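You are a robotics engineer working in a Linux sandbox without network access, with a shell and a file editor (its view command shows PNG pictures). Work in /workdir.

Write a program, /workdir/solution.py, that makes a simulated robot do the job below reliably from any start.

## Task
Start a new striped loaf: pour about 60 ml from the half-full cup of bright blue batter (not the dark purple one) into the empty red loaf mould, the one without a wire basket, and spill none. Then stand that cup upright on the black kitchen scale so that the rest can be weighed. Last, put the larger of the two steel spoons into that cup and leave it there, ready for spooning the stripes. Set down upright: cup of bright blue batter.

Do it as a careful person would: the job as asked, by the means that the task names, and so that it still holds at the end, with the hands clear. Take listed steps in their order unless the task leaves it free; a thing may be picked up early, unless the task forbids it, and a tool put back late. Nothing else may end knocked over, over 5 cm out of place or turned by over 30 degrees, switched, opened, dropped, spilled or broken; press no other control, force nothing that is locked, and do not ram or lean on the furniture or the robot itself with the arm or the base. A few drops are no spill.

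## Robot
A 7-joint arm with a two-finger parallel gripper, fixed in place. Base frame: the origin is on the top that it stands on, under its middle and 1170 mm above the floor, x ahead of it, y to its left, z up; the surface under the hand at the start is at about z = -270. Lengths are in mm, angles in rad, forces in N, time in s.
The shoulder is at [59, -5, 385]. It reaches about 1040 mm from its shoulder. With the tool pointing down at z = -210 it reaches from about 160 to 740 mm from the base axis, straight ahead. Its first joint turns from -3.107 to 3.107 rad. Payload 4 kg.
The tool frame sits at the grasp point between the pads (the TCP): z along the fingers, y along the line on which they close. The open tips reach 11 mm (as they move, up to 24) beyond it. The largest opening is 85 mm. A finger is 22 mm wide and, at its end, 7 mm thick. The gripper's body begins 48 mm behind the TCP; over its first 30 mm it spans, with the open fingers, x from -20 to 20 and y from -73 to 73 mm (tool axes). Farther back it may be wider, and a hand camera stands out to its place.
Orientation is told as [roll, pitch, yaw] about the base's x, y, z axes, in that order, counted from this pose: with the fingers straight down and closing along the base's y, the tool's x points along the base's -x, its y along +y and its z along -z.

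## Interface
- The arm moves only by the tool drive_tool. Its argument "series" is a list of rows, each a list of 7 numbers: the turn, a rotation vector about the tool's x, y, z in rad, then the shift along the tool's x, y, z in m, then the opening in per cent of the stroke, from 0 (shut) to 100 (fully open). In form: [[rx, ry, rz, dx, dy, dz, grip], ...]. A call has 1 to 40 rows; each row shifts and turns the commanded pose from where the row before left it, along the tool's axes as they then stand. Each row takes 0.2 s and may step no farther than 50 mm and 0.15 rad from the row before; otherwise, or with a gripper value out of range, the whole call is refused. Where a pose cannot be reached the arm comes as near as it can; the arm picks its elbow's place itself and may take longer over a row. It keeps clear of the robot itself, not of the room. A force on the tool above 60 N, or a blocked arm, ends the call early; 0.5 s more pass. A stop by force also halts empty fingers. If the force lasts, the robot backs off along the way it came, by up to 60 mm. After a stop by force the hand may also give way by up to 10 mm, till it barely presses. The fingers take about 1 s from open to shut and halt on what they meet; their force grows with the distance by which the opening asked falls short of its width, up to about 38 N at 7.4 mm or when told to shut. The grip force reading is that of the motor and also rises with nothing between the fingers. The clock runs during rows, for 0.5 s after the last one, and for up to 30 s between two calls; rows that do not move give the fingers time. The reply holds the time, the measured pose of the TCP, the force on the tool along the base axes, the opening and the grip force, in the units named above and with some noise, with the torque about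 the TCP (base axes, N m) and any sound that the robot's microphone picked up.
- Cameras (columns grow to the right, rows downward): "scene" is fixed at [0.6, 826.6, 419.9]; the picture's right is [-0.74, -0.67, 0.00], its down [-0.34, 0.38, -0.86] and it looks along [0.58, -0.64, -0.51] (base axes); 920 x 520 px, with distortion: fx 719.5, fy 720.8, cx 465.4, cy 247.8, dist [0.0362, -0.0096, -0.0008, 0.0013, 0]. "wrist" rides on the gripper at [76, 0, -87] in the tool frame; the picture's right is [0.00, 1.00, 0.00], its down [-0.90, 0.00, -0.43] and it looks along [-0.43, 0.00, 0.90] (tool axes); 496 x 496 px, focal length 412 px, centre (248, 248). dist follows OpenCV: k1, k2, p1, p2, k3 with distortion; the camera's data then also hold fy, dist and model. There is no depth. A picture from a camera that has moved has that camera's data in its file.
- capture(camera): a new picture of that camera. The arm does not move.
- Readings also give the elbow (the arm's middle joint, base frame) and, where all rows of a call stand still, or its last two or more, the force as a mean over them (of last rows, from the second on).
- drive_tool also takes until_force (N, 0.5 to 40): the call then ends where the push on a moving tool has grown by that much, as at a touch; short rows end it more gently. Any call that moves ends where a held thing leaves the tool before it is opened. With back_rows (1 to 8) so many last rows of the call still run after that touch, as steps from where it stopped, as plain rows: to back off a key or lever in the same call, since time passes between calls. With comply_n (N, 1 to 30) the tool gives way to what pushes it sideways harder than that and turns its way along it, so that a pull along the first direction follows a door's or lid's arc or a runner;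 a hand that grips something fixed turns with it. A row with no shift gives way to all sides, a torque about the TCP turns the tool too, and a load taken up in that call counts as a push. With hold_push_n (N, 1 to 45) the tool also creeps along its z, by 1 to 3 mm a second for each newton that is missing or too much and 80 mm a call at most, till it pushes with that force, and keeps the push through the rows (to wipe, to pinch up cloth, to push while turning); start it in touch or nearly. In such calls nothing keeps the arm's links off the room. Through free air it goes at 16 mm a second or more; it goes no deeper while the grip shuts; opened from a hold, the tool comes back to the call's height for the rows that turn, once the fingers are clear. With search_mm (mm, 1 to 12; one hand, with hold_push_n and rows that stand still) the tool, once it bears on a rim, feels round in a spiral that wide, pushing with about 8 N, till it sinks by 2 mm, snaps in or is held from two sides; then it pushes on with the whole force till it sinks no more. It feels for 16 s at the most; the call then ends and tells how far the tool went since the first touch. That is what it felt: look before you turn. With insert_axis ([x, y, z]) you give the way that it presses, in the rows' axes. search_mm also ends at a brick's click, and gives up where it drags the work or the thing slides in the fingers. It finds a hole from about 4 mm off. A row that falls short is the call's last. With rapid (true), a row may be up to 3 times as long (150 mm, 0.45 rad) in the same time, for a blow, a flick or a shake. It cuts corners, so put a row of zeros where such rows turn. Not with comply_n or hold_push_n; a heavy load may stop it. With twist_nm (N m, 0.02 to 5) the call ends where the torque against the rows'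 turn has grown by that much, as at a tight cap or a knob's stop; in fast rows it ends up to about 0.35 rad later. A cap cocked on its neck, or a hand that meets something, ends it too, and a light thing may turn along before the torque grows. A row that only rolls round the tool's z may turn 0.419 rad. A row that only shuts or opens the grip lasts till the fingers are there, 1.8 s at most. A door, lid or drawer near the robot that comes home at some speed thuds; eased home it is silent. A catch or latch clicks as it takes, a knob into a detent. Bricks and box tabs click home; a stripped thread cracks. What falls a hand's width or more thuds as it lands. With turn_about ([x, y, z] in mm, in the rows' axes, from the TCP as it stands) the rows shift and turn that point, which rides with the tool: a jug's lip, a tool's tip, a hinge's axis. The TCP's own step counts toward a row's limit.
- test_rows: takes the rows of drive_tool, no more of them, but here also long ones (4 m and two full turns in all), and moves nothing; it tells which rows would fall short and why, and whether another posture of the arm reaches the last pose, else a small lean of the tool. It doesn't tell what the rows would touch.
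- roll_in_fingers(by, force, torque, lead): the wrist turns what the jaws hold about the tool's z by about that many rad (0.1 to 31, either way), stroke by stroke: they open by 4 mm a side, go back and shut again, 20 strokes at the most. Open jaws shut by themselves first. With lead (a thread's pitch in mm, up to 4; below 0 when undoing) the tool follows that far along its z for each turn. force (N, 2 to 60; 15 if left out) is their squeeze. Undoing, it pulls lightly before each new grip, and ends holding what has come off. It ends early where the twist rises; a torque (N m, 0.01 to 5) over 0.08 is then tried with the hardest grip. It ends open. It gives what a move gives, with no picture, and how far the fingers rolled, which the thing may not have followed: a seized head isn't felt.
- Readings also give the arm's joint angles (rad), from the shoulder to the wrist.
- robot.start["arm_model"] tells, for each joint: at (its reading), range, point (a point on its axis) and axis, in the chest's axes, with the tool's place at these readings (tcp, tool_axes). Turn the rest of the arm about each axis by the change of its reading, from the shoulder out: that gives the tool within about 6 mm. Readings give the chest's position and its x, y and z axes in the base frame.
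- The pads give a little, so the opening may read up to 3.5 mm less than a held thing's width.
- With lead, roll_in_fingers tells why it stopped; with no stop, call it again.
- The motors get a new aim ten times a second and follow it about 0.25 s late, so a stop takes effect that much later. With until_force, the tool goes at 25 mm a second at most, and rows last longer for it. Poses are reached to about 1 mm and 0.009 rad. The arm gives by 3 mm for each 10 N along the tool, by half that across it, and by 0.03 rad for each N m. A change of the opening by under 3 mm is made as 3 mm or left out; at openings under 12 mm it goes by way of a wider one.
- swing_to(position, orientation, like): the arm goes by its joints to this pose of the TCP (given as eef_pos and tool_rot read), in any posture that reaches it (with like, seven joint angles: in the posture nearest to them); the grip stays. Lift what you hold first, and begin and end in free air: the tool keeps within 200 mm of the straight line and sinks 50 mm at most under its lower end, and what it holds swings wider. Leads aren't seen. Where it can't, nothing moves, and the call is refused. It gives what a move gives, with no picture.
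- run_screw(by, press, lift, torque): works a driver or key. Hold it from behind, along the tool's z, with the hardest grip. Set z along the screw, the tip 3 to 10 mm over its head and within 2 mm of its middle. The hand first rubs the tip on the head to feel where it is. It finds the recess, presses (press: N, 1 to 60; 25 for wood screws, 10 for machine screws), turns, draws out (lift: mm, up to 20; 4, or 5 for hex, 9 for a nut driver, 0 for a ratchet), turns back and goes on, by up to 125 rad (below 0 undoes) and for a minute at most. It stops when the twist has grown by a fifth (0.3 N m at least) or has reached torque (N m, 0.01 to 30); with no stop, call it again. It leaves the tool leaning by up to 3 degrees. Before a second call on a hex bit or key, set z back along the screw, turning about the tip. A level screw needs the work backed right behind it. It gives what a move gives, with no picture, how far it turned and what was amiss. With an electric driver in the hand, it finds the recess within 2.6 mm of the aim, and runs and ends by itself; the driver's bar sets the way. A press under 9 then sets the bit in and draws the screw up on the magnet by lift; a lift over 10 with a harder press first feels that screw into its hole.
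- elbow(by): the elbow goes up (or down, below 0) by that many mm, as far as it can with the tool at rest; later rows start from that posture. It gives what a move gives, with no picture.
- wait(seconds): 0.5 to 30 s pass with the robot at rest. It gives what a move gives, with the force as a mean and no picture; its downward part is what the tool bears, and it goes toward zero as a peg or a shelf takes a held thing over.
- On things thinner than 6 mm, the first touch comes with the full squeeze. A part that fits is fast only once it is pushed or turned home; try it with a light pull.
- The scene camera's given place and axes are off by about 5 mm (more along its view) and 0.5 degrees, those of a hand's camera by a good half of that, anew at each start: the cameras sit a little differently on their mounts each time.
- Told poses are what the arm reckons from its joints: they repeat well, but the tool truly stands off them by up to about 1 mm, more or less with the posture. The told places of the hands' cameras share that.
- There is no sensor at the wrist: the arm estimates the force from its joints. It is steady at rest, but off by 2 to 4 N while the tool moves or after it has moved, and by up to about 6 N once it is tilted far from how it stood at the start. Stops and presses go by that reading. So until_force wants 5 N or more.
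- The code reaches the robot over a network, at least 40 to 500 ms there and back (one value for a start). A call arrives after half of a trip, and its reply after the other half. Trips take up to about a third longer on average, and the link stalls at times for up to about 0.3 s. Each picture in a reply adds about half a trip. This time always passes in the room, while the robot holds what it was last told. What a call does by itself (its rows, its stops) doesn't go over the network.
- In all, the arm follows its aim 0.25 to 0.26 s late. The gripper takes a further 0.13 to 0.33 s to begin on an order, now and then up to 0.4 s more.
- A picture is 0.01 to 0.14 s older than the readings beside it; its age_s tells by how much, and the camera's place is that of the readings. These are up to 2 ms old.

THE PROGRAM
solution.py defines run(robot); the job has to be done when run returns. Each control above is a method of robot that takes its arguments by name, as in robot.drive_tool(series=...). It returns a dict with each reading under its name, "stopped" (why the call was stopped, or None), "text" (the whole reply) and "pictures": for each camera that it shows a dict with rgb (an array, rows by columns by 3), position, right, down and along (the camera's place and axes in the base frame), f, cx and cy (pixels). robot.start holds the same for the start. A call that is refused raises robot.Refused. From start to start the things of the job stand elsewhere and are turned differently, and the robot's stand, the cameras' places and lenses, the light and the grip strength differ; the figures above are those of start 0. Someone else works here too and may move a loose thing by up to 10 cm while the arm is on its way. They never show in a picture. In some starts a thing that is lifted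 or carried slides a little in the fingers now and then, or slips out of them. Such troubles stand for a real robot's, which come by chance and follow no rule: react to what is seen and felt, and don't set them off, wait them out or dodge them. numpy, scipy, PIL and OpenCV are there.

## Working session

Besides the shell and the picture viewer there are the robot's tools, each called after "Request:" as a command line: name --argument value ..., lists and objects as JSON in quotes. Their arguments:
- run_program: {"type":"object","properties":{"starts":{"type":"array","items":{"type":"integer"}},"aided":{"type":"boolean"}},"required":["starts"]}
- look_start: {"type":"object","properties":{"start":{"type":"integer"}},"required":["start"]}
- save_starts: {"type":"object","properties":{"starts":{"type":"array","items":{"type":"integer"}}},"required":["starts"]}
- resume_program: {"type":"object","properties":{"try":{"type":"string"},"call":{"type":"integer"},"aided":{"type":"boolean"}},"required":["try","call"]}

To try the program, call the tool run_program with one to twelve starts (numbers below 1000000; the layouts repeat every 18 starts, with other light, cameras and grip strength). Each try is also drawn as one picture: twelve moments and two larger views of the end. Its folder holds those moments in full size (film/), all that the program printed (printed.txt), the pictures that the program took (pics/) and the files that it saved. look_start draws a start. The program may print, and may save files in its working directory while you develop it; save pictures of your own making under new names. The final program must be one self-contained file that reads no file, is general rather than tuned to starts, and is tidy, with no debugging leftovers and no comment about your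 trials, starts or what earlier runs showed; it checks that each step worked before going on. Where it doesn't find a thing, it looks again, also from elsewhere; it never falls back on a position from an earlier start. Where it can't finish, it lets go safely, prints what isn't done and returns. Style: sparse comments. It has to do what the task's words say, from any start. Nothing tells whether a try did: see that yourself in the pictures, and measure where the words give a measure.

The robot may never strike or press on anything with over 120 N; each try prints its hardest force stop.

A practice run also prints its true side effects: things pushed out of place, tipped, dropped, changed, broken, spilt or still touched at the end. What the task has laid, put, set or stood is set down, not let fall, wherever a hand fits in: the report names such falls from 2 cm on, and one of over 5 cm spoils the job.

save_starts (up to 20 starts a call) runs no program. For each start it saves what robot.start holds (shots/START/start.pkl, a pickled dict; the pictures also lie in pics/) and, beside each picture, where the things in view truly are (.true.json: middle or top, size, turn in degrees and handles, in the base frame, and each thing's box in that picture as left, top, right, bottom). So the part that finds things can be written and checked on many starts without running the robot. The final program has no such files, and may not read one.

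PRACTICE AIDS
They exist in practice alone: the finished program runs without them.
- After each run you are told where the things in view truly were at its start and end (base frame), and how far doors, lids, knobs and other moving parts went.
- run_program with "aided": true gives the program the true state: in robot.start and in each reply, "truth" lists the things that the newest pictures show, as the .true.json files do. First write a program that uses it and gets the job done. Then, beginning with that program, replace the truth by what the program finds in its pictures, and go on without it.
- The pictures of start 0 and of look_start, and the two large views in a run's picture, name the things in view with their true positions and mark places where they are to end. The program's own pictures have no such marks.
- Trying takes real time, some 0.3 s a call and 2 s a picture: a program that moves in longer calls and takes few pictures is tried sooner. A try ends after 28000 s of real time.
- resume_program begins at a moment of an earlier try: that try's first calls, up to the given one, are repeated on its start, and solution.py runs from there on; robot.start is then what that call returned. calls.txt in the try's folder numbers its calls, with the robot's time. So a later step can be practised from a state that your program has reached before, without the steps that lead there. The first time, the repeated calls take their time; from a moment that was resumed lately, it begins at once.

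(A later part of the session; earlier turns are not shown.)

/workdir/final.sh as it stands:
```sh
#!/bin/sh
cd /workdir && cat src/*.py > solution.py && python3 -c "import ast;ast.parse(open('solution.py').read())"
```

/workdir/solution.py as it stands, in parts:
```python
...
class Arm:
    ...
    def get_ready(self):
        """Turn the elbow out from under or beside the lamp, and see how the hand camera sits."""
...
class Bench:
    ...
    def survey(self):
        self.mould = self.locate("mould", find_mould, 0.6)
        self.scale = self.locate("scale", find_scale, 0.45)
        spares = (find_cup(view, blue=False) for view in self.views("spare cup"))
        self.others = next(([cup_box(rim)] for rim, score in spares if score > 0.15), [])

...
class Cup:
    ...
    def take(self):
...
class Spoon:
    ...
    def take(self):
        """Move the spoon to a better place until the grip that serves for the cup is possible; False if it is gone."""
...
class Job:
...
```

Request:
run_program --starts '[160,161,162,163,164,165,166,167,168,169,170,171]'

```text
start 160: the program ran to its end; ended at 88 s after 85 calls; force stops 0; side effects: none; picture: runs/048_start160/film.png
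truly, at the start (base frame, mm): cup of blue batter middle [325.0, 376.0, -220.0], turned -165.0 degrees; empty loaf mould middle [684.0, 347.0, -222.0], turned 14.0 degrees; kitchen scale pan top [370.0, 182.0, -251.0], turned 180.0 degrees; spoon middle [663.0, 512.0, -261.0], turned -161.0 degrees; lid middle [340.0, 20.0, -161.0], turned 170.0 degrees; alcohol spray trigger middle [404.0, -150.0, -90.0], turned to -0.0 degrees (shut 0.0, open 20.0); bottle of patchouli oil middle [340.0, 20.0, -213.0], turned 170.0 degrees; kitchen scale middle [370.0, 200.0, -260.0], turned 180.0 degrees; alcohol spray middle [378.0, -135.0, -158.0], turned 150.0 degrees; teaspoon middle [435.0, 79.0, -263.0], turned -99.0 degrees; kitchen roll middle [230.0, -150.0, -155.0], turned 180.0 degrees; kitchen scale tare button middle [315.0, 286.0, -251.0], slid to -0.0 (shut 0.0, open 2.0); microwave plug middle [305.0, -241.0, -100.0], turned 180.0 degrees; swirl stick middle [225.0, 220.0, -267.0], turned -89.0 degrees; empty mixing cup middle [125.0, 280.0, -220.0], turned 180.0 degrees
truly, at the end (base frame, mm): cup of blue batter middle [325.0, 376.0, -220.0], turned -165.0 degrees; empty loaf mould middle [684.0, 347.0, -222.0], turned 14.0 degrees; kitchen scale pan top [370.0, 182.0, -251.0], turned 180.0 degrees; spoon middle [663.0, 512.0, -261.0], turned -161.0 degrees; empty mixing cup middle [125.0, 280.0, -220.0], turned 180.0 degrees; kitchen scale tare button middle [315.0, 286.0, -251.0], slid to -0.0 (shut 0.0, open 2.0); soap trimming middle [-81.0, 447.0, -266.0], turned -155.0 degrees; swirl stick middle [225.0, 220.0, -267.0], turned -89.0 degrees; sponge middle [-40.0, 295.0, -254.0]; soap trimming middle [-124.0, 477.0, -264.0], turned -108.0 degrees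; microwave door middle [-34.0, 142.0, -129.0], turned to 0.0 degrees (shut 0.0, open 100.0); soap trimming middle [-167.0, 449.0, -266.0], turned -61.0 degrees; kitchen scale middle [370.0, 200.0, -260.0], turned 180.0 degrees; soap trimming middle [-212.0, 482.0, -265.0], turned -14.0 degrees
truly, parts that move: alcohol spray trigger turns from 0 (shut) to 20 (open) degrees: -0 at the start, -0 to -0 on the way, -0 at the end; kitchen scale tare button slides from 0 (shut) to 2 (open) mm: -0 at the start, -0 to -0 on the way, -0 at the end; microwave door turns from 0 (shut) to 100 (open) degrees: 0 at the start, 0 to 0 on the way, 0 at the end
Trying again: the arm was stopped: stopped in row 3: the arm was blocked (arm near the robot's body); the commanded pose is now the measured one.
Trying again: the arm was stopped: stopped in row 2: the arm was blocked (arm near the robot's body); the commanded pose is now the measured one.
Trying again: the arm was stopped: stopped in row 1: the arm was blocked (arm near the robot's body); the commanded pose is now the measured one.
Stopping: row 1 steps farther than a row can; nothing moved.
Not done: pour 60 ml into the mould; stand the cup on the scale; put the large spoon in the cup.

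start 161: the program ran to its end; ended at 208 s after 107 calls; force stops 0; side effects: none; picture: runs/048_start161/film.png
truly, at the start (base frame, mm): cup of blue batter middle [450.0, 370.0, -220.0], turned 180.0 degrees; empty loaf mould middle [684.0, 357.0, -222.0], turned -179.0 degrees; kitchen scale pan top [370.0, 182.0, -251.0], turned 180.0 degrees; spoon middle [589.0, 466.0, -261.0], turned -11.0 degrees; lid middle [340.0, 20.0, -161.0], turned 170.0 degrees; kitchen scale middle [370.0, 200.0, -260.0], turned 180.0 degrees; kitchen scale tare button middle [315.0, 286.0, -251.0], slid to -0.0 (shut 0.0, open 2.0); bottle of patchouli oil middle [340.0, 20.0, -213.0], turned 170.0 degrees; teaspoon middle [435.0, 80.0, -263.0], turned -99.0 degrees; swirl stick middle [225.0, 220.0, -267.0], turned -89.0 degrees; alcohol spray trigger middle [404.0, -150.0, -90.0], turned to -0.0 degrees (shut 0.0, open 20.0)
truly, at the end (base frame, mm): cup of blue batter middle [371.0, 186.0, -201.0], turned 133.0 degrees; empty loaf mould middle [684.0, 357.0, -222.0], turned -179.0 degrees; kitchen scale pan top [370.0, 182.0, -251.0], turned 180.0 degrees; spoon middle [376.0, 151.0, -162.0], turned 100.0 degrees; lid middle [340.0, 20.0, -161.0], turned 170.0 degrees; kitchen scale middle [370.0, 200.0, -260.0], turned 180.0 degrees; kitchen scale tare button middle [315.0, 286.0, -251.0], slid to -0.0 (shut 0.0, open 2.0); bottle of patchouli oil middle [340.0, 20.0, -213.0], turned 170.0 degrees; teaspoon middle [435.0, 79.0, -263.0], turned -100.0 degrees; swirl stick middle [225.0, 220.0, -267.0], turned -89.0 degrees; empty mixing cup middle [125.0, 280.0, -220.0], turned 180.0 degrees; alcohol spray trigger middle [404.0, -150.0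, -90.0], turned to -0.0 degrees (shut 0.0, open 20.0); alcohol spray middle [378.0, -135.0, -158.0], turned 150.0 degrees; kitchen roll middle [230.0, -150.0, -155.0], turned 180.0 degrees; wire basket middle [702.0, 136.0, -213.0], turned -169.0 degrees; rainbow soap loaf middle [700.0, 135.0, -218.0]
truly, parts that move: kitchen scale tare button slides from 0 (shut) to 2 (open) mm: -0 at the start, -0 to -0 on the way, -0 at the end; alcohol spray trigger turns from 0 (shut) to 20 (open) degrees: -0 at the start, -0 to -0 on the way, -0 at the end; microwave door turns from 0 (shut) to 100 (open) degrees: 0 at the start, 0 to 0 on the way, 0 at the end; microwave power dial turns from 0 (shut) to 180 (open) degrees: 180 at the start, 180 to 180 on the way, 180 at the end; top right drawer unit drawer slides from 0 (shut) to 475 (open) mm: 0 at the start, 0 to 0 on the way, 0 at the end
Done.

start 162: the program ran to its end; ended at 335 s after 154 calls; force stops 0; side effects: none; picture: runs/048_start162/film.png
truly, at the start (base frame, mm): cup of blue batter middle [441.0, 386.0, -220.0], turned -55.0 degrees; empty loaf mould middle [711.0, 326.0, -222.0], turned 172.0 degrees; kitchen scale pan top [420.0, 182.0, -251.0], turned 180.0 degrees; spoon middle [688.0, 529.0, -261.0], turned -154.0 degrees; empty mixing cup middle [175.0, 280.0, -220.0], turned 180.0 degrees; kitchen scale tare button middle [365.0, 286.0, -251.0], slid to -0.0 (shut 0.0, open 2.0); microwave door middle [16.0, 142.0, -129.0], turned to 0.0 degrees (shut 0.0, open 100.0); swirl stick middle [275.0, 220.0, -267.0], turned -89.0 degrees; kitchen scale middle [420.0, 200.0, -260.0], turned 180.0 degrees; sponge middle [10.0, 295.0, -254.0]
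truly, at the end (base frame, mm): cup of blue batter middle [416.0, 191.0, -201.0], turned -88.0 degrees; empty loaf mould middle [711.0, 326.0, -222.0], turned 172.0 degrees; kitchen scale pan top [420.0, 182.0, -251.0], turned 180.0 degrees; spoon middle [445.0, 173.0, -163.0], turned 147.0 degrees; lid middle [390.0, 20.0, -161.0], turned 170.0 degrees; kitchen scale middle [420.0, 200.0, -260.0], turned 180.0 degrees; kitchen scale tare button middle [365.0, 286.0, -251.0], slid to -0.0 (shut 0.0, open 2.0); bottle of patchouli oil middle [390.0, 20.0, -213.0], turned 170.0 degrees; teaspoon middle [485.0, 79.0, -263.0], turned -100.0 degrees; swirl stick middle [275.0, 220.0, -267.0], turned -89.0 degrees; empty mixing cup middle [175.0, 280.0, -220.0], turned 180.0 degrees; alcohol spray trigger middle [454.0, -150.0, -90.0], turned to -0.0 degrees (shut 0.0, open 20.0); alcohol spray middle [428.0, -135.0, -158.0], turned 150.0 degrees; wire basket middle [752.0, 135.0, -213.0], turned -169.0 degrees; rainbow soap loaf middle [750.0, 134.0, -218.0]; kitchen roll middle [280.0, -150.0, -155.0], turned 180.0 degrees
truly, parts that move: kitchen scale tare button slides from 0 (shut) to 2 (open) mm: -0 at the start, -0 to -0 on the way, -0 at the end; microwave door turns from 0 (shut) to 100 (open) degrees: 0 at the start, 0 to 0 on the way, 0 at the end; microwave power dial turns from 0 (shut) to 180 (open) degrees: 180 at the start, 180 to 180 on the way, 180 at the end; microwave timer dial turns from 0 (shut) to 300 (open) degrees: 0 at the start, 0 to 0 on the way, 0 at the end; alcohol spray trigger turns from 0 (shut) to 20 (open) degrees: -0 at the start, -0 to -0 on the way, -0 at the end
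Done.

start 163: the program ran to its end; ended at 267 s after 131 calls; force stops 0; side effects: none; picture: runs/048_start163/film.png
truly, at the start (base frame, mm): cup of blue batter middle [450.0, 420.0, -220.0], turned 180.0 degrees; empty loaf mould middle [700.0, 420.0, -222.0], turned 180.0 degrees; kitchen scale pan top [370.0, 232.0, -251.0], turned 180.0 degrees; spoon middle [460.0, 571.0, -261.0], turned -87.0 degrees; empty mixing cup middle [125.0, 330.0, -220.0], turned 180.0 degrees; kitchen scale tare button middle [315.0, 336.0, -251.0], slid to -0.0 (shut 0.0, open 2.0)
truly, at the end (base frame, mm): cup of blue batter middle [369.0, 235.0, -201.0], turned 131.0 degrees; empty loaf mould middle [700.0, 420.0, -222.0], turned -180.0 degrees; kitchen scale pan top [370.0, 232.0, -251.0], turned 180.0 degrees; spoon middle [396.0, 211.0, -161.0], turned 136.0 degrees; lid middle [340.0, 70.0, -161.0], turned 170.0 degrees; kitchen scale middle [370.0, 250.0, -260.0], turned 180.0 degrees; kitchen scale tare button middle [315.0, 336.0, -251.0], slid to -0.0 (shut 0.0, open 2.0); bottle of patchouli oil middle [340.0, 70.0, -213.0], turned 170.0 degrees; teaspoon middle [435.0, 129.0, -263.0], turned -100.0 degrees; swirl stick middle [225.0, 270.0, -267.0], turned -89.0 degrees; empty mixing cup middle [125.0, 330.0, -220.0], turned 180.0 degrees; alcohol spray trigger middle [404.0, -100.0, -90.0], turned to -0.0 degrees (shut 0.0, open 20.0); alcohol spray middle [378.0, -85.0, -158.0], turned 150.0 degrees; kitchen roll middle [230.0, -100.0, -155.0], turned 180.0 degrees; wire basket middle [702.0, 186.0, -213.0], turned -169.0 degrees; rainbow soap loaf middle [700.0, 185.0, -218.0]
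truly, parts that move: kitchen scale tare button slides from 0 (shut) to 2 (open) mm: -0 at the start, -0 to -0 on the way, -0 at the end; microwave door turns from 0 (shut) to 100 (open) degrees: 0 at the start, 0 to 0 on the way, 0 at the end; alcohol spray trigger turns from 0 (shut) to 20 (open) degrees: -0 at the start, -0 to -0 on the way, -0 at the end
Done.

start 164: the program ran to its end; ended at 202 s after 107 calls; force stops 0; side effects: none; picture: runs/048_start164/film.png
truly, at the start (base frame, mm): cup of blue batter middle [500.0, 370.0, -220.0], turned 180.0 degrees; empty loaf mould middle [746.0, 334.0, -222.0], turned 171.0 degrees; kitchen scale pan top [420.0, 182.0, -251.0], turned 180.0 degrees; spoon middle [655.0, 520.0, -261.0], turned 16.0 degrees; lid middle [390.0, 20.0, -161.0], turned 170.0 degrees; alcohol spray trigger middle [454.0, -150.0, -90.0], turned to -0.0 degrees (shut 0.0, open 20.0); bottle of patchouli oil middle [390.0, 20.0, -213.0], turned 170.0 degrees; kitchen scale middle [420.0, 200.0, -260.0], turned 180.0 degrees; teaspoon middle [485.0, 79.0, -263.0], turned -99.0 degrees; alcohol spray middle [428.0, -135.0, -158.0], turned 150.0 degrees; kitchen scale tare button middle [365.0, 286.0, -251.0], slid to -0.0 (shut 0.0, open 2.0); kitchen roll middle [280.0, -150.0, -155.0], turned 180.0 degrees; cup of yellow batter middle [570.0, -125.0, -220.0], turned -175.0 degrees
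truly, at the end (base frame, mm): cup of blue batter middle [419.0, 186.0, -201.0], turned 132.0 degrees; empty loaf mould middle [746.0, 334.0, -222.0], turned 171.0 degrees; kitchen scale pan top [420.0, 182.0, -251.0], turned 180.0 degrees; spoon middle [447.0, 168.0, -163.0], turned 146.0 degrees; lid middle [390.0, 20.0, -161.0], turned 170.0 degrees; kitchen scale middle [420.0, 200.0, -260.0], turned 180.0 degrees; kitchen scale tare button middle [365.0, 286.0, -251.0], slid to -0.0 (shut 0.0, open 2.0); bottle of patchouli oil middle [390.0, 20.0, -213.0], turned 170.0 degrees; teaspoon middle [485.0, 79.0, -263.0], turned -100.0 degrees; swirl stick middle [275.0, 220.0, -267.0], turned -89.0 degrees; empty mixing cup middle [175.0, 280.0, -220.0], turned 180.0 degrees; alcohol spray trigger middle [454.0, -150.0, -90.0], turned to -0.0 degrees (shut 0.0, open 20.0); alcohol spray middle [428.0, -135.0, -158.0], turned 150.0 degrees; wire basket middle [752.0, 135.0, -213.0], turned -169.0 degrees; rainbow soap loaf middle [750.0, 134.0, -218.0]; kitchen roll middle [280.0, -150.0, -155.0], turned 180.0 degrees
truly, parts that move: alcohol spray trigger turns from 0 (shut) to 20 (open) degrees: -0 at the start, -0 to -0 on the way, -0 at the end; kitchen scale tare button slides from 0 (shut) to 2 (open) mm: -0 at the start, -0 to -0 on the way, -0 at the end; microwave door turns from 0 (shut) to 100 (open) degrees: 0 at the start, 0 to 0 on the way, 0 at the end; microwave turntable turns from 0 (shut) to 90 (open) degrees: 0 at the start, 0 to 0 on the way, 0 at the end
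Done.

start 165: the program ran to its end; ended at 287 s after 133 calls; force stops 0; side effects: none; picture: runs/048_start165/film.png
truly, at the start (base frame, mm): cup of blue batter middle [500.0, 370.0, -220.0], turned 180.0 degrees; empty loaf mould middle [719.0, 382.0, -222.0], turned -13.0 degrees; kitchen scale pan top [420.0, 182.0, -251.0], turned 180.0 degrees; spoon middle [631.0, 547.0, -261.0], turned 20.0 degrees; empty mixing cup middle [175.0, 280.0, -220.0], turned 180.0 degrees; soap trimming middle [-31.0, 447.0, -266.0], turned -155.0 degrees; soap trimming middle [-74.0, 477.0, -264.0], turned -108.0 degrees; sponge middle [10.0, 295.0, -254.0]; microwave door middle [16.0, 142.0, -129.0], turned to 0.0 degrees (shut 0.0, open 100.0)
truly, at the end (base frame, mm): cup of blue batter middle [424.0, 182.0, -201.0], turned 135.0 degrees; empty loaf mould middle [719.0, 382.0, -222.0], turned -13.0 degrees; kitchen scale pan top [420.0, 182.0, -251.0], turned 180.0 degrees; spoon middle [451.0, 166.0, -165.0], turned 148.0 degrees; lid middle [390.0, 20.0, -161.0], turned 170.0 degrees; kitchen scale middle [420.0, 200.0, -260.0], turned 180.0 degrees; kitchen scale tare button middle [365.0, 286.0, -251.0], slid to -0.0 (shut 0.0, open 2.0); bottle of patchouli oil middle [390.0, 20.0, -213.0], turned 170.0 degrees; teaspoon middle [485.0, 79.0, -263.0], turned -100.0 degrees; swirl stick middle [275.0, 220.0, -267.0], turned -89.0 degrees; empty mixing cup middle [175.0, 280.0, -220.0], turned 180.0 degrees; alcohol spray trigger middle [454.0, -150.0, -90.0], turned to -0.0 degrees (shut 0.0, open 20.0); alcohol spray middle [428.0, -135.0, -158.0], turned 150.0 degrees; wire basket middle [752.0, 135.0, -213.0], turned -169.0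 degrees; rainbow soap loaf middle [750.0, 134.0, -218.0]; loaf mould middle [750.0, 135.0, -217.0], turned -169.0 degrees
truly, parts that move: microwave door turns from 0 (shut) to 100 (open) degrees: 0 at the start, 0 to 0 on the way, 0 at the end; kitchen scale tare button slides from 0 (shut) to 2 (open) mm: -0 at the start, -0 to -0 on the way, -0 at the end; microwave timer dial turns from 0 (shut) to 300 (open) degrees: 0 at the start, 0 to 0 on the way, 0 at the end; alcohol spray trigger turns from 0 (shut) to 20 (open) degrees: -0 at the start, -0 to -0 on the way, -0 at the end
Done.

start 166: the program ran to its end; ended at 308 s after 151 calls; force stops 0; side effects: none; picture: runs/048_start166/film.png
truly, at the start (base frame, mm): cup of blue batter middle [481.0, 382.0, -220.0], turned -28.0 degrees; empty loaf mould middle [723.0, 317.0, -222.0], turned 8.0 degrees; kitchen scale pan top [420.0, 182.0, -251.0], turned 180.0 degrees; spoon middle [589.0, 546.0, -261.0], turned -13.0 degrees; empty mixing cup middle [175.0, 280.0, -220.0], turned 180.0 degrees; soap trimming middle [-31.0, 447.0, -266.0], turned -155.0 degrees; lid middle [-255.0, 550.0, -63.0], turned 160.0 degrees; soap trimming middle [-74.0, 477.0, -264.0], turned -108.0 degrees
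truly, at the end (base frame, mm): cup of blue batter middle [420.0, 185.0, -201.0], turned -71.0 degrees; empty loaf mould middle [723.0, 317.0, -222.0], turned 8.0 degrees; kitchen scale pan top [420.0, 182.0, -251.0], turned -180.0 degrees; spoon middle [441.0, 164.0, -167.0], turned 137.0 degrees; lid middle [390.0, 20.0, -161.0], turned 170.0 degrees; kitchen scale middle [420.0, 200.0, -260.0], turned -180.0 degrees; kitchen scale tare button middle [365.0, 286.0, -251.0], slid to -0.0 (shut 0.0, open 2.0); bottle of patchouli oil middle [390.0, 20.0, -213.0], turned 170.0 degrees; teaspoon middle [486.0, 79.0, -263.0], turned -100.0 degrees; swirl stick middle [275.0, 220.0, -267.0], turned -89.0 degrees; empty mixing cup middle [175.0, 280.0, -220.0], turned 180.0 degrees; alcohol spray middle [428.0, -135.0, -158.0], turned 150.0 degrees; kitchen roll middle [280.0, -150.0, -155.0], turned 180.0 degrees; wire basket middle [752.0, 135.0, -213.0], turned -169.0 degrees; rainbow soap loaf middle [750.0, 134.0, -218.0]; loaf mould middle [750.0, 135.0, -217.0], turned -169.0 degrees
truly, parts that move: kitchen scale tare button slides from 0 (shut) to 2 (open) mm: -0 at the start, -0 to -0 on the way, -0 at the end; microwave door turns from 0 (shut) to 100 (open) degrees: 0 at the start, 0 to 0 on the way, 0 at the end
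Trying again: the spoon is no longer where it lay.
Done.

start 167: the program ran to its end; ended at 313 s after 152 calls; force stops 0; side effects: none; picture: runs/048_start167/film.png
truly, at the start (base frame, mm): cup of blue batter middle [427.0, 384.0, -220.0], turned -62.0 degrees; empty loaf mould middle [750.0, 370.0, -222.0], turned 180.0 degrees; kitchen scale pan top [420.0, 182.0, -251.0], turned 180.0 degrees; spoon middle [680.0, 528.0, -261.0], turned -177.0 degrees; rainbow soap loaf middle [750.0, 134.0, -218.0]; wire basket middle [752.0, 135.0, -213.0], turned -169.0 degrees; cup of green batter middle [880.0, 10.0, -220.0], turned 180.0 degrees; cup of purple batter middle [780.0, -115.0, -220.0], turned -165.0 degrees; loaf mould middle [750.0, 135.0, -217.0], turned -169.0 degrees; cup of orange batter middle [675.0, -100.0, -220.0], turned 170.0 degrees; alcohol spray trigger middle [454.0, -150.0, -90.0], turned to -0.0 degrees (shut 0.0, open 20.0); cup of yellow batter middle [570.0, -125.0, -220.0], turned -175.0 degrees; cup of red batter middle [985.0, -120.0, -220.0], turned -150.0 degrees
truly, at the end (base frame, mm): cup of blue batter middle [419.0, 188.0, -201.0], turned -101.0 degrees; empty loaf mould middle [750.0, 370.0, -222.0], turned 180.0 degrees; kitchen scale pan top [420.0, 182.0, -251.0], turned 180.0 degrees; spoon middle [447.0, 168.0, -163.0], turned 143.0 degrees; lid middle [390.0, 20.0, -161.0], turned 170.0 degrees; kitchen scale middle [420.0, 200.0, -260.0], turned 180.0 degrees; kitchen scale tare button middle [365.0, 286.0, -251.0], slid to -0.0 (shut 0.0, open 2.0); bottle of patchouli oil middle [390.0, 20.0, -213.0], turned 170.0 degrees; teaspoon middle [485.0, 79.0, -263.0], turned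 -100.0 degrees; swirl stick middle [275.0, 220.0, -267.0], turned -89.0 degrees; empty mixing cup middle [175.0, 280.0, -220.0], turned 180.0 degrees; alcohol spray trigger middle [454.0, -150.0, -90.0], turned to -0.0 degrees (shut 0.0, open 20.0); alcohol spray middle [428.0, -135.0, -158.0], turned 150.0 degrees; wire basket middle [752.0, 135.0, -213.0], turned -169.0 degrees; rainbow soap loaf middle [750.0, 134.0, -218.0]; kitchen roll middle [280.0, -150.0, -155.0], turned 180.0 degrees
truly, parts that move: alcohol spray trigger turns from 0 (shut) to 20 (open) degrees: -0 at the start, -0 to -0 on the way, -0 at the end; kitchen scale tare button slides from 0 (shut) to 2 (open) mm: -0 at the start, -0 to -0 on the way, -0 at the end; microwave door turns from 0 (shut) to 100 (open) degrees: 0 at the start, 0 to 0 on the way, 0 at the end; microwave power dial turns from 0 (shut) to 180 (open) degrees: 180 at the start, 180 to 180 on the way, 180 at the end; microwave timer dial turns from 0 (shut) to 300 (open) degrees: 0 at the start, 0 to 0 on the way, 0 at the end
Done.

start 168: the program ran to its end; ended at 275 s after 132 calls; force stops 0; side effects: none; picture: runs/048_start168/film.png
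truly, at the start (base frame, mm): cup of blue batter middle [469.0, 373.0, -220.0], turned 88.0 degrees; empty loaf mould middle [750.0, 370.0, -222.0], turned 180.0 degrees; kitchen scale pan top [420.0, 182.0, -251.0], turned 180.0 degrees; spoon middle [586.0, 508.0, -261.0], turned 160.0 degrees; empty mixing cup middle [175.0, 280.0, -220.0], turned 180.0 degrees; kitchen scale tare button middle [365.0, 286.0, -251.0], slid to -0.0 (shut 0.0, open 2.0)
truly, at the end (base frame, mm): cup of blue batter middle [419.0, 187.0, -201.0], turned 45.0 degrees; empty loaf mould middle [750.0, 370.0, -222.0], turned 180.0 degrees; kitchen scale pan top [420.0, 182.0, -251.0], turned 180.0 degrees; spoon middle [445.0, 169.0, -165.0], turned 145.0 degrees; lid middle [390.0, 20.0, -161.0], turned 170.0 degrees; kitchen scale middle [420.0, 200.0, -260.0], turned 180.0 degrees; kitchen scale tare button middle [365.0, 286.0, -251.0], slid to -0.0 (shut 0.0, open 2.0); bottle of patchouli oil middle [390.0, 20.0, -213.0], turned 170.0 degrees; teaspoon middle [485.0, 79.0, -263.0], turned -100.0 degrees; swirl stick middle [275.0, 220.0, -267.0], turned -89.0 degrees; empty mixing cup middle [175.0, 280.0, -220.0], turned 180.0 degrees; alcohol spray trigger middle [454.0, -150.0, -90.0], turned to -0.0 degrees (shut 0.0, open 20.0); alcohol spray middle [428.0, -135.0, -158.0], turned 150.0 degrees; wire basket middle [752.0, 135.0, -213.0], turned -169.0 degrees; rainbow soap loaf middle [750.0, 134.0, -218.0]; kitchen roll middle [280.0, -150.0, -155.0], turned 180.0 degrees
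truly, parts that move: kitchen scale tare button slides from 0 (shut) to 2 (open) mm: -0 at the start, -0 to -0 on the way, -0 at the end; microwave door turns from 0 (shut) to 100 (open) degrees: 0 at the start, 0 to 0 on the way, 0 at the end; alcohol spray trigger turns from 0 (shut) to 20 (open) degrees: -0 at the start, -0 to -0 on the way, -0 at the end
Done.

start 169: the program ran to its end; ended at 306 s after 139 calls; force stops 0; side effects: none; picture: runs/048_start169/film.png
truly, at the start (base frame, mm): cup of blue batter middle [371.0, 372.0, -220.0], turned -91.0 degrees; empty loaf mould middle [688.0, 372.0, -222.0], turned -5.0 degrees; kitchen scale pan top [370.0, 182.0, -251.0], turned 180.0 degrees; spoon middle [454.0, 527.0, -261.0], turned -118.0 degrees; lid middle [340.0, 20.0, -161.0], turned 170.0 degrees; alcohol spray trigger middle [404.0, -150.0, -90.0], turned to -0.0 degrees (shut 0.0, open 20.0); bottle of patchouli oil middle [340.0, 20.0, -213.0], turned 170.0 degrees; alcohol spray middle [378.0, -135.0, -158.0], turned 150.0 degrees; kitchen scale middle [370.0, 200.0, -260.0], turned 180.0 degrees; teaspoon middle [435.0, 79.0, -263.0], turned -99.0 degrees; kitchen roll middle [230.0, -150.0, -155.0], turned 180.0 degrees; microwave plug middle [305.0, -241.0, -100.0], turned 180.0 degrees; kitchen scale tare button middle [315.0, 286.0, -251.0], slid to -0.0 (shut 0.0, open 2.0); swirl stick middle [225.0, 220.0, -267.0], turned -89.0 degrees; cup of yellow batter middle [520.0, -125.0, -220.0], turned -175.0 degrees
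truly, at the end (base frame, mm): cup of blue batter middle [373.0, 184.0, -201.0], turned -125.0 degrees; empty loaf mould middle [688.0, 372.0, -222.0], turned -5.0 degrees; kitchen scale pan top [370.0, 182.0, -251.0], turned 180.0 degrees; spoon middle [395.0, 157.0, -163.0], turned 132.0 degrees; lid middle [340.0, 20.0, -161.0], turned 170.0 degrees; kitchen scale middle [370.0, 200.0, -260.0], turned 180.0 degrees; kitchen scale tare button middle [315.0, 286.0, -251.0], slid to -0.0 (shut 0.0, open 2.0); bottle of patchouli oil middle [340.0, 20.0, -213.0], turned 170.0 degrees; teaspoon middle [435.0, 79.0, -263.0], turned -100.0 degrees; swirl stick middle [225.0, 220.0, -267.0], turned -89.0 degrees; empty mixing cup middle [125.0, 280.0, -220.0], turned 180.0 degrees; alcohol spray trigger middle [404.0, -150.0, -90.0], turned to -0.0 degrees (shut 0.0, open 20.0); alcohol spray middle [378.0, -135.0, -158.0], turned 150.0 degrees; wire basket middle [702.0, 135.0, -213.0], turned -169.0 degrees; rainbow soap loaf middle [700.0, 134.0, -218.0]; kitchen roll middle [230.0, -150.0, -155.0], turned 180.0 degrees
truly, parts that move: alcohol spray trigger turns from 0 (shut) to 20 (open) degrees: -0 at the start, -0 to -0 on the way, -0 at the end; kitchen scale tare button slides from 0 (shut) to 2 (open) mm: -0 at the start, -0 to -0 on the way, -0 at the end; microwave door turns from 0 (shut) to 100 (open) degrees: 0 at the start, 0 to 0 on the way, 0 at the end; right bench cupboard door turns from 0 (shut) to 108 (open) degrees: 0 at the start, 0 to 0 on the way, 0 at the end
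Done.

start 170: the program ran to its end; ended at 437 s after 208 calls; force stops 0; side effects: none; picture: runs/048_start170/film.png
truly, at the start (base frame, mm): cup of blue batter middle [456.0, 434.0, -220.0], turned -147.0 degrees; empty loaf mould middle [700.0, 420.0, -222.0], turned 180.0 degrees; kitchen scale pan top [370.0, 232.0, -251.0], turned 180.0 degrees; spoon middle [447.0, 564.0, -261.0], turned 169.0 degrees; jar of charcoal powder middle [808.0, -108.0, 272.0], turned 177.0 degrees; rainbow soap loaf middle [700.0, 184.0, -218.0]; wire basket middle [702.0, 185.0, -213.0], turned -169.0 degrees; loaf mould middle [700.0, 185.0, -217.0], turned -169.0 degrees; cup of green batter middle [830.0, 60.0, -220.0], turned 180.0 degrees; cup of purple batter middle [730.0, -65.0, -220.0], turned -165.0 degrees; cup of orange batter middle [625.0, -50.0, -220.0], turned 170.0 degrees
truly, at the end (base frame, mm): cup of blue batter middle [391.0, 228.0, -201.0], turned 155.0 degrees; empty loaf mould middle [700.0, 420.0, -222.0], turned 180.0 degrees; kitchen scale pan top [370.0, 232.0, -251.0], turned 180.0 degrees; spoon middle [420.0, 213.0, -165.0], turned 153.0 degrees; kitchen scale tare button middle [315.0, 336.0, -251.0], slid to -0.0 (shut 0.0, open 2.0); lid middle [340.0, 70.0, -161.0], turned 170.0 degrees; kitchen scale middle [370.0, 250.0, -260.0], turned 180.0 degrees; empty mixing cup middle [125.0, 330.0, -220.0], turned 180.0 degrees; swirl stick middle [225.0, 270.0, -267.0], turned -89.0 degrees; bottle of patchouli oil middle [340.0, 70.0, -213.0], turned 170.0 degrees; microwave door middle [-34.0, 192.0, -129.0], turned to 0.0 degrees (shut 0.0, open 100.0); teaspoon middle [435.0, 129.0, -263.0], turned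 -100.0 degrees; alcohol spray trigger middle [404.0, -100.0, -90.0], turned to -0.0 degrees (shut 0.0, open 20.0); kitchen roll middle [230.0, -100.0, -155.0], turned 180.0 degrees; alcohol spray middle [378.0, -85.0, -158.0], turned 150.0 degrees; sponge middle [-40.0, 345.0, -254.0]
truly, parts that move: alcohol spray trigger turns from 0 (shut) to 20 (open) degrees: -0 at the start, -0 to -0 on the way, -0 at the end; kitchen scale tare button slides from 0 (shut) to 2 (open) mm: -0 at the start, -0 to -0 on the way, -0 at the end; microwave door turns from 0 (shut) to 100 (open) degrees: 0 at the start, 0 to 0 on the way, 0 at the end; microwave power dial turns from 0 (shut) to 180 (open) degrees: 180 at the start, 180 to 180 on the way, 180 at the end
Trying again: the spoon is no longer where it lay.
Trying again: the cup is no longer where it stood.
Done.

start 171: the program ran to its end; ended at 240 s after 110 calls; force stops 0; side effects: none; picture: runs/048_start171/film.png
truly, at the start (base frame, mm): cup of blue batter middle [500.0, 435.0, -220.0], turned 85.0 degrees; empty loaf mould middle [750.0, 420.0, -222.0], turned 180.0 degrees; kitchen scale pan top [420.0, 232.0, -251.0], turned 180.0 degrees; spoon middle [400.0, 564.0, -261.0], turned 99.0 degrees; lid middle [390.0, 70.0, -161.0], turned 170.0 degrees; kitchen scale middle [420.0, 250.0, -260.0], turned 180.0 degrees; kitchen scale tare button middle [365.0, 336.0, -251.0], slid to -0.0 (shut 0.0, open 2.0); bottle of patchouli oil middle [390.0, 70.0, -213.0], turned 170.0 degrees; teaspoon middle [485.0, 129.0, -263.0], turned -99.0 degrees; swirl stick middle [275.0, 270.0, -267.0], turned -89.0 degrees; alcohol spray trigger middle [454.0, -100.0, -90.0], turned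 to -0.0 degrees (shut 0.0, open 20.0); empty mixing cup middle [175.0, 330.0, -220.0], turned 180.0 degrees
truly, at the end (base frame, mm): cup of blue batter middle [421.0, 236.0, -202.0], turned 32.0 degrees; empty loaf mould middle [750.0, 420.0, -222.0], turned 180.0 degrees; kitchen scale pan top [420.0, 232.0, -252.0], turned 180.0 degrees; spoon middle [451.0, 218.0, -164.0], turned 150.0 degrees; lid middle [390.0, 70.0, -161.0], turned 170.0 degrees; kitchen scale middle [420.0, 250.0, -261.0], turned 180.0 degrees; kitchen scale tare button middle [365.0, 336.0, -251.0], slid to -0.0 (shut 0.0, open 2.0); bottle of patchouli oil middle [390.0, 70.0, -213.0], turned 170.0 degrees; teaspoon middle [486.0, 127.0, -263.0], turned -101.0 degrees; swirl stick middle [275.0, 270.0, -267.0], turned -89.0 degrees; empty mixing cup middle [175.0, 330.0, -220.0], turned 180.0 degrees; alcohol spray trigger middle [454.0, -100.0, -90.0], turned to -0.0 degrees (shut 0.0, open 20.0); alcohol spray middle [428.0, -85.0, -158.0], turned 150.0 degrees; wire basket middle [752.0, 185.0, -213.0], turned -169.0 degrees; rainbow soap loaf middle [750.0, 184.0, -218.0]; kitchen roll middle [280.0, -100.0, -155.0], turned 180.0 degrees
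truly, parts that move: kitchen scale tare button slides from 0 (shut) to 2 (open) mm: -0 at the start, -0 to -0 on the way, -0 at the end; alcohol spray trigger turns from 0 (shut) to 20 (open) degrees: -0 at the start, -0 to -0 on the way, -0 at the end; microwave door turns from 0 (shut) to 100 (open) degrees: 0 at the start, 0 to 0 on the way, 0 at the end; microwave power dial turns from 0 (shut) to 180 (open) degrees: 180 at the start, 180 to 180 on the way, 180 at the end; microwave turntable turns from 0 (shut) to 90 (open) degrees: 0 at the start, 0 to 0 on the way, 0 at the end; microwave timer dial turns from 0 (shut) to 300 (open) degrees: 0 at the start, 0 to 0 on the way, 0 at the end; top right drawer unit drawer slides from 0 (shut) to 475 (open) mm: 0 at the start, 0 to 0 on the way, 0 at the end
Done.
```

```bash
cd /workdir && cut -c1-230 runs/048_start160/calls.txt | head -100; ls runs/048_start160 runs/048_start160/pics | head -80
```

```text
1 0.1 s capture
2 0.3 s capture
3 2.3 s swing_to
4 5.0 s swing_to
5 7.8 s swing_to
6 7.9 s capture
7 10.7 s swing_to
8 13.7 s swing_to
9 13.8 s capture
10 15.6 s swing_to
11 15.7 s capture
12 18.2 s swing_to
13 20.3 s swing_to
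14 20.4 s capture
15 22.2 s swing_to
16 22.2 s capture
17 26.9 s drive_tool
18 26.9 s capture
19 29.5 s swing_to
20 29.6 s capture
21 33.2 s swing_to
22 37.9 s drive_tool
23 39.0 s drive_tool
24 41.4 s drive_tool
25 42.4 s drive_tool
26 42.5 s capture
27 43.6 s drive_tool
28 44.4 s drive_tool
29 45.4 s drive_tool
30 47.4 s drive_tool
31 47.5 s capture
32 49.9 s drive_tool
33 52.2 s drive_tool
34 53.0 s drive_tool
35 54.1 s drive_tool
36 55.9 s drive_tool
37 56.7 s drive_tool
38 57.5 s drive_tool
39 58.4 s drive_tool
40 60.5 s drive_tool
41 60.6 s capture
42 63.0 s drive_tool
43 65.3 s drive_tool
44 66.1 s drive_tool
45 66.9 s drive_tool
46 67.7 s drive_tool
47 68.6 s drive_tool
48 70.9 s drive_tool
49 71.0 s capture
50 73.4 s drive_tool
51 75.4 s drive_tool
52 76.3 s drive_tool
53 78.0 s drive_tool
54 79.6 s drive_tool
55 80.4 s drive_tool
56 80.5 s capture
57 81.6 s drive_tool
58 81.6 s capture
59 83.2 s drive_tool
60 83.2 s capture
61 85.9 s drive_tool
62 86.8 s drive_tool
63 87.8 s drive_tool
runs/048_start160:
calls.txt
film
film.png
pics
printed.txt
solution.py

runs/048_start160/pics:
000_scene.json
000_scene.png
000_wrist.json
000_wrist.png
001_scene.json
001_scene.png
002_wrist.json
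002_wrist.png
007_wrist.json
007_wrist.png
011_wrist.json
011_wrist.png
013_wrist.json
013_wrist.png
017_wrist.json
017_wrist.png
019_wrist.json
019_wrist.png
023_wrist.json
023_wrist.png
025_wrist.json
025_wrist.png
036_wrist.json
036_wrist.png
043_wrist.json
043_wrist.png
061_wrist.json
061_wrist.png
076_wrist.json
076_wrist.png
090_wrist.json
090_wrist.png
092_wrist.json
092_wrist.png
095_wrist.json
095_wrist.png
```

View /workdir/runs/048_start160/film.png

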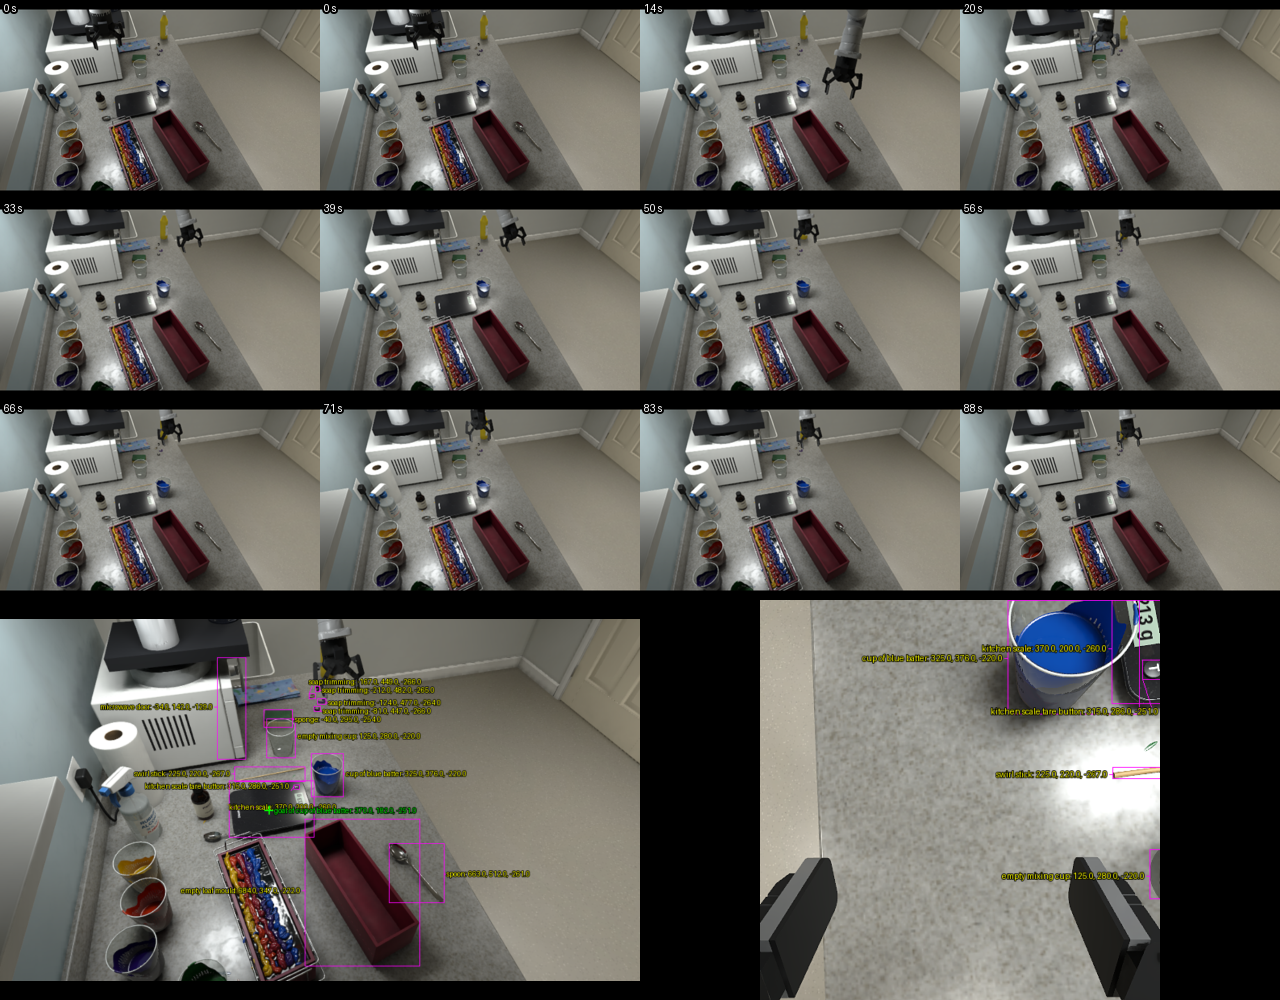

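```bash
cd /workdir && cat dev/chk.py; cat dev/hh.py; python3 dev/chk.py 'runs/048*'
```

```text
exec(open('/workdir/dev/hh.py').read())
cols=[]
for d in sorted(glob.glob(sys.argv[1])):
    s=int(d.split('start')[1]);P=np.array(truth(s)['kitchen scale pan']['top'])
    fs=sorted(glob.glob(d+'/pics/*.png'));k=max(i for i,f in enumerate(fs) if 'scene' in f)
    high=[f for f in fs[k+1:] if json.load(open(f[:-4]+'.json'))['position'][2]>40]
    v=pview(high[0]);u,w=np.meshgrid(np.arange(-42,42,.5),np.arange(80,125,.5))
    im=cv2.remap(v.rgb,v.pixels(P+np.stack([-u,w,0*u],-1)).astype(np.float32),None,cv2.INTER_CUBIC)[...,::-1].clip(0,255).astype(np.uint8).copy()
    cv2.putText(im,str(s),(2,12),0,.45,(0,255,255),1)
    end=cv2.imread(sorted(glob.glob(d+'/film/*'))[-1]);sc=pview(fs[0]);c=(sc.pixels(P+[40,60,50])*end.shape[1]/920).astype(int);r=int(125*end.shape[1]/920)
    end=end[max(c[1]-r,0):c[1]+r,max(c[0]-r,0):c[0]+r]
    cols.append(np.vstack([im]+[cv2.resize(x,(168,168),interpolation=cv2.INTER_AREA) for x in (cv2.imread(high[0]),cv2.imread(high[1]),cv2.imread(fs[-1]),end)]))
cv2.imwrite('/tmp/m.png',np.hstack(cols))
import pickle,json,glob,time,sys,os
for _f in sorted(glob.glob('/workdir/src/*.py')):exec(open(_f).read())
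np.set_printoptions(precision=2,suppress=True,linewidth=170)
def note(*a):pass
def load(f):return pickle.load(open(f,'rb'))
def truth(s):
    t={}
    for f in glob.glob(f'/workdir/shots/{s%18}/pics/*.true.json'):t.update({x['name']:x for x in json.load(open(f))['things']})
    return t
def dy(a,b,m=360):return round((np.degrees(a)-b+m/2)%m-m/2,1)
class Fake:
    def __init__(s,n):s.start=load(f'/workdir/shots/{n%18}/start.pkl')
    def capture(s,camera):return {'pictures':{camera:s.pic}}
def view(f,n):
    r=Fake(n);a=Arm(r)
    if f is None:r.pic=r.start['pictures']['scene']
    else:
        d=load(f);r.pic=d['pic'];a.p,a.R,a.q,a.gap,a.mount=d['p'],d['R'],d['q'],d['gap'],d['mount']
    return a.look('scene' if r.pic['rgb'].shape[1]!=496 else 'wrist')
_t0=truth
def truth(s):
    t=_t0(s);P=t['kitchen scale pan']['top'];t['kitchen scale']={'centre':[P[0],P[1]+18,-260],'yaw':180};return t
def pview(f,mount=np.zeros(3),gap=85.0,n=0):
    r=Fake(n);a=Arm(r);j=json.load(open(f[:-4]+'.json'));j['rgb']=cv2.imread(f)[...,::-1].copy();r.pic=j
    if j['rgb'].shape[1]!=496:return a.look('scene')
    w=r.start['pictures']['wrist'];C=np.array([w['right'],w['down'],w['along']]).T;rel=a.R.T@C
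    a.R=Rotation.from_matrix(np.array([j['right'],j['down'],j['along']]).T@rel.T).as_matrix();a.p=np.array(j['position'])-a.R@CAMERA
    a.gap,a.mount=gap,mount
    return a.look()
def pmount(d):return find_mount([pview(f) for f in sorted(glob.glob(d+'/pics/*_wrist.png'))[2:0:-1]])
```

```bash
cd /workdir && cat build.sh; ls dev | head -80; cat > dev/e29.py <<'EOF'


class Logged:
    def __init__(self, robot):
        self._r = robot; self.start = robot.start; self.Refused = robot.Refused; self.n = 0
    def __getattr__(self, name):
        f = getattr(self._r, name)
        def g(**kw):
            self.n += 1
            try:
                r = f(**kw)
            except self._r.Refused as e:
                print(self.n, name, 'REFUSED', e, {k: np.round(v, 3).tolist() for k, v in kw.items() if k != 'series'}, np.round(kw.get('series', [[0]])[0], 3)); raise
            if name != 'capture':
                print(self.n, name, len(kw.get('series', [])), np.round(kw.get('like', []), 2), '->', np.round(r['joint angles'], 2), np.round(r['eef_pos']), np.round(r['tool_rot'], 2), r['stopped'])
            return r
        return g

_run = run
def run(robot):
    np.set_printoptions(suppress=True, linewidth=200)
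    job = Job(Logged(robot))
    job.arm.get_ready(); job.bench.survey()
    try:
        job.cup.take()
    except Trouble as t:
        print(t)
EOF
cat src/*.py dev/e29.py > solution.py
```

```text
#!/bin/sh
cd /workdir && cat src/*.py dev/log.py dev/$1.py > solution.py
if [ -n "$2" ]; then echo "STATE='$(base64 -w0 $2)'" >> solution.py; fi
python3 -c "import ast;ast.parse(open('solution.py').read())"
amt.py
b1.py
c1.py
c129.py
c2.py
chk.py
crop.py
disp.py
e1.py
e10.py
e11.py
e12.py
e13.py
e14.py
e15.py
e16.py
e17.py
e18.py
e19.py
e2.py
e20.py
e21.py
e22.py
e23.py
e24.py
e25.py
e26.py
e27.py
e28.py
e3.py
e4.py
e5.py
e6.py
e7.py
e8.py
e9.py
f1.py
f2.py
f3.py
f4.py
f5.py
flip.py
fp.py
g1.py
g2.py
g3.py
h.py
hh.py
hov.pkl
hov.py
hov2.pkl
hov2.py
hov3.pkl
hov3.py
hov4.pkl
hov4.py
hov5.pkl
hov5.py
inh.py
inh2.py
ins.py
k1.py
k10.py
k11.py
k12.py
k13.py
k14.py
k15.py
k16.py
k17.py
k18.py
k19.py
k2.py
k3.py
k4.py
k5.py
k6.py
k7.py
k8.py
k9.py
```

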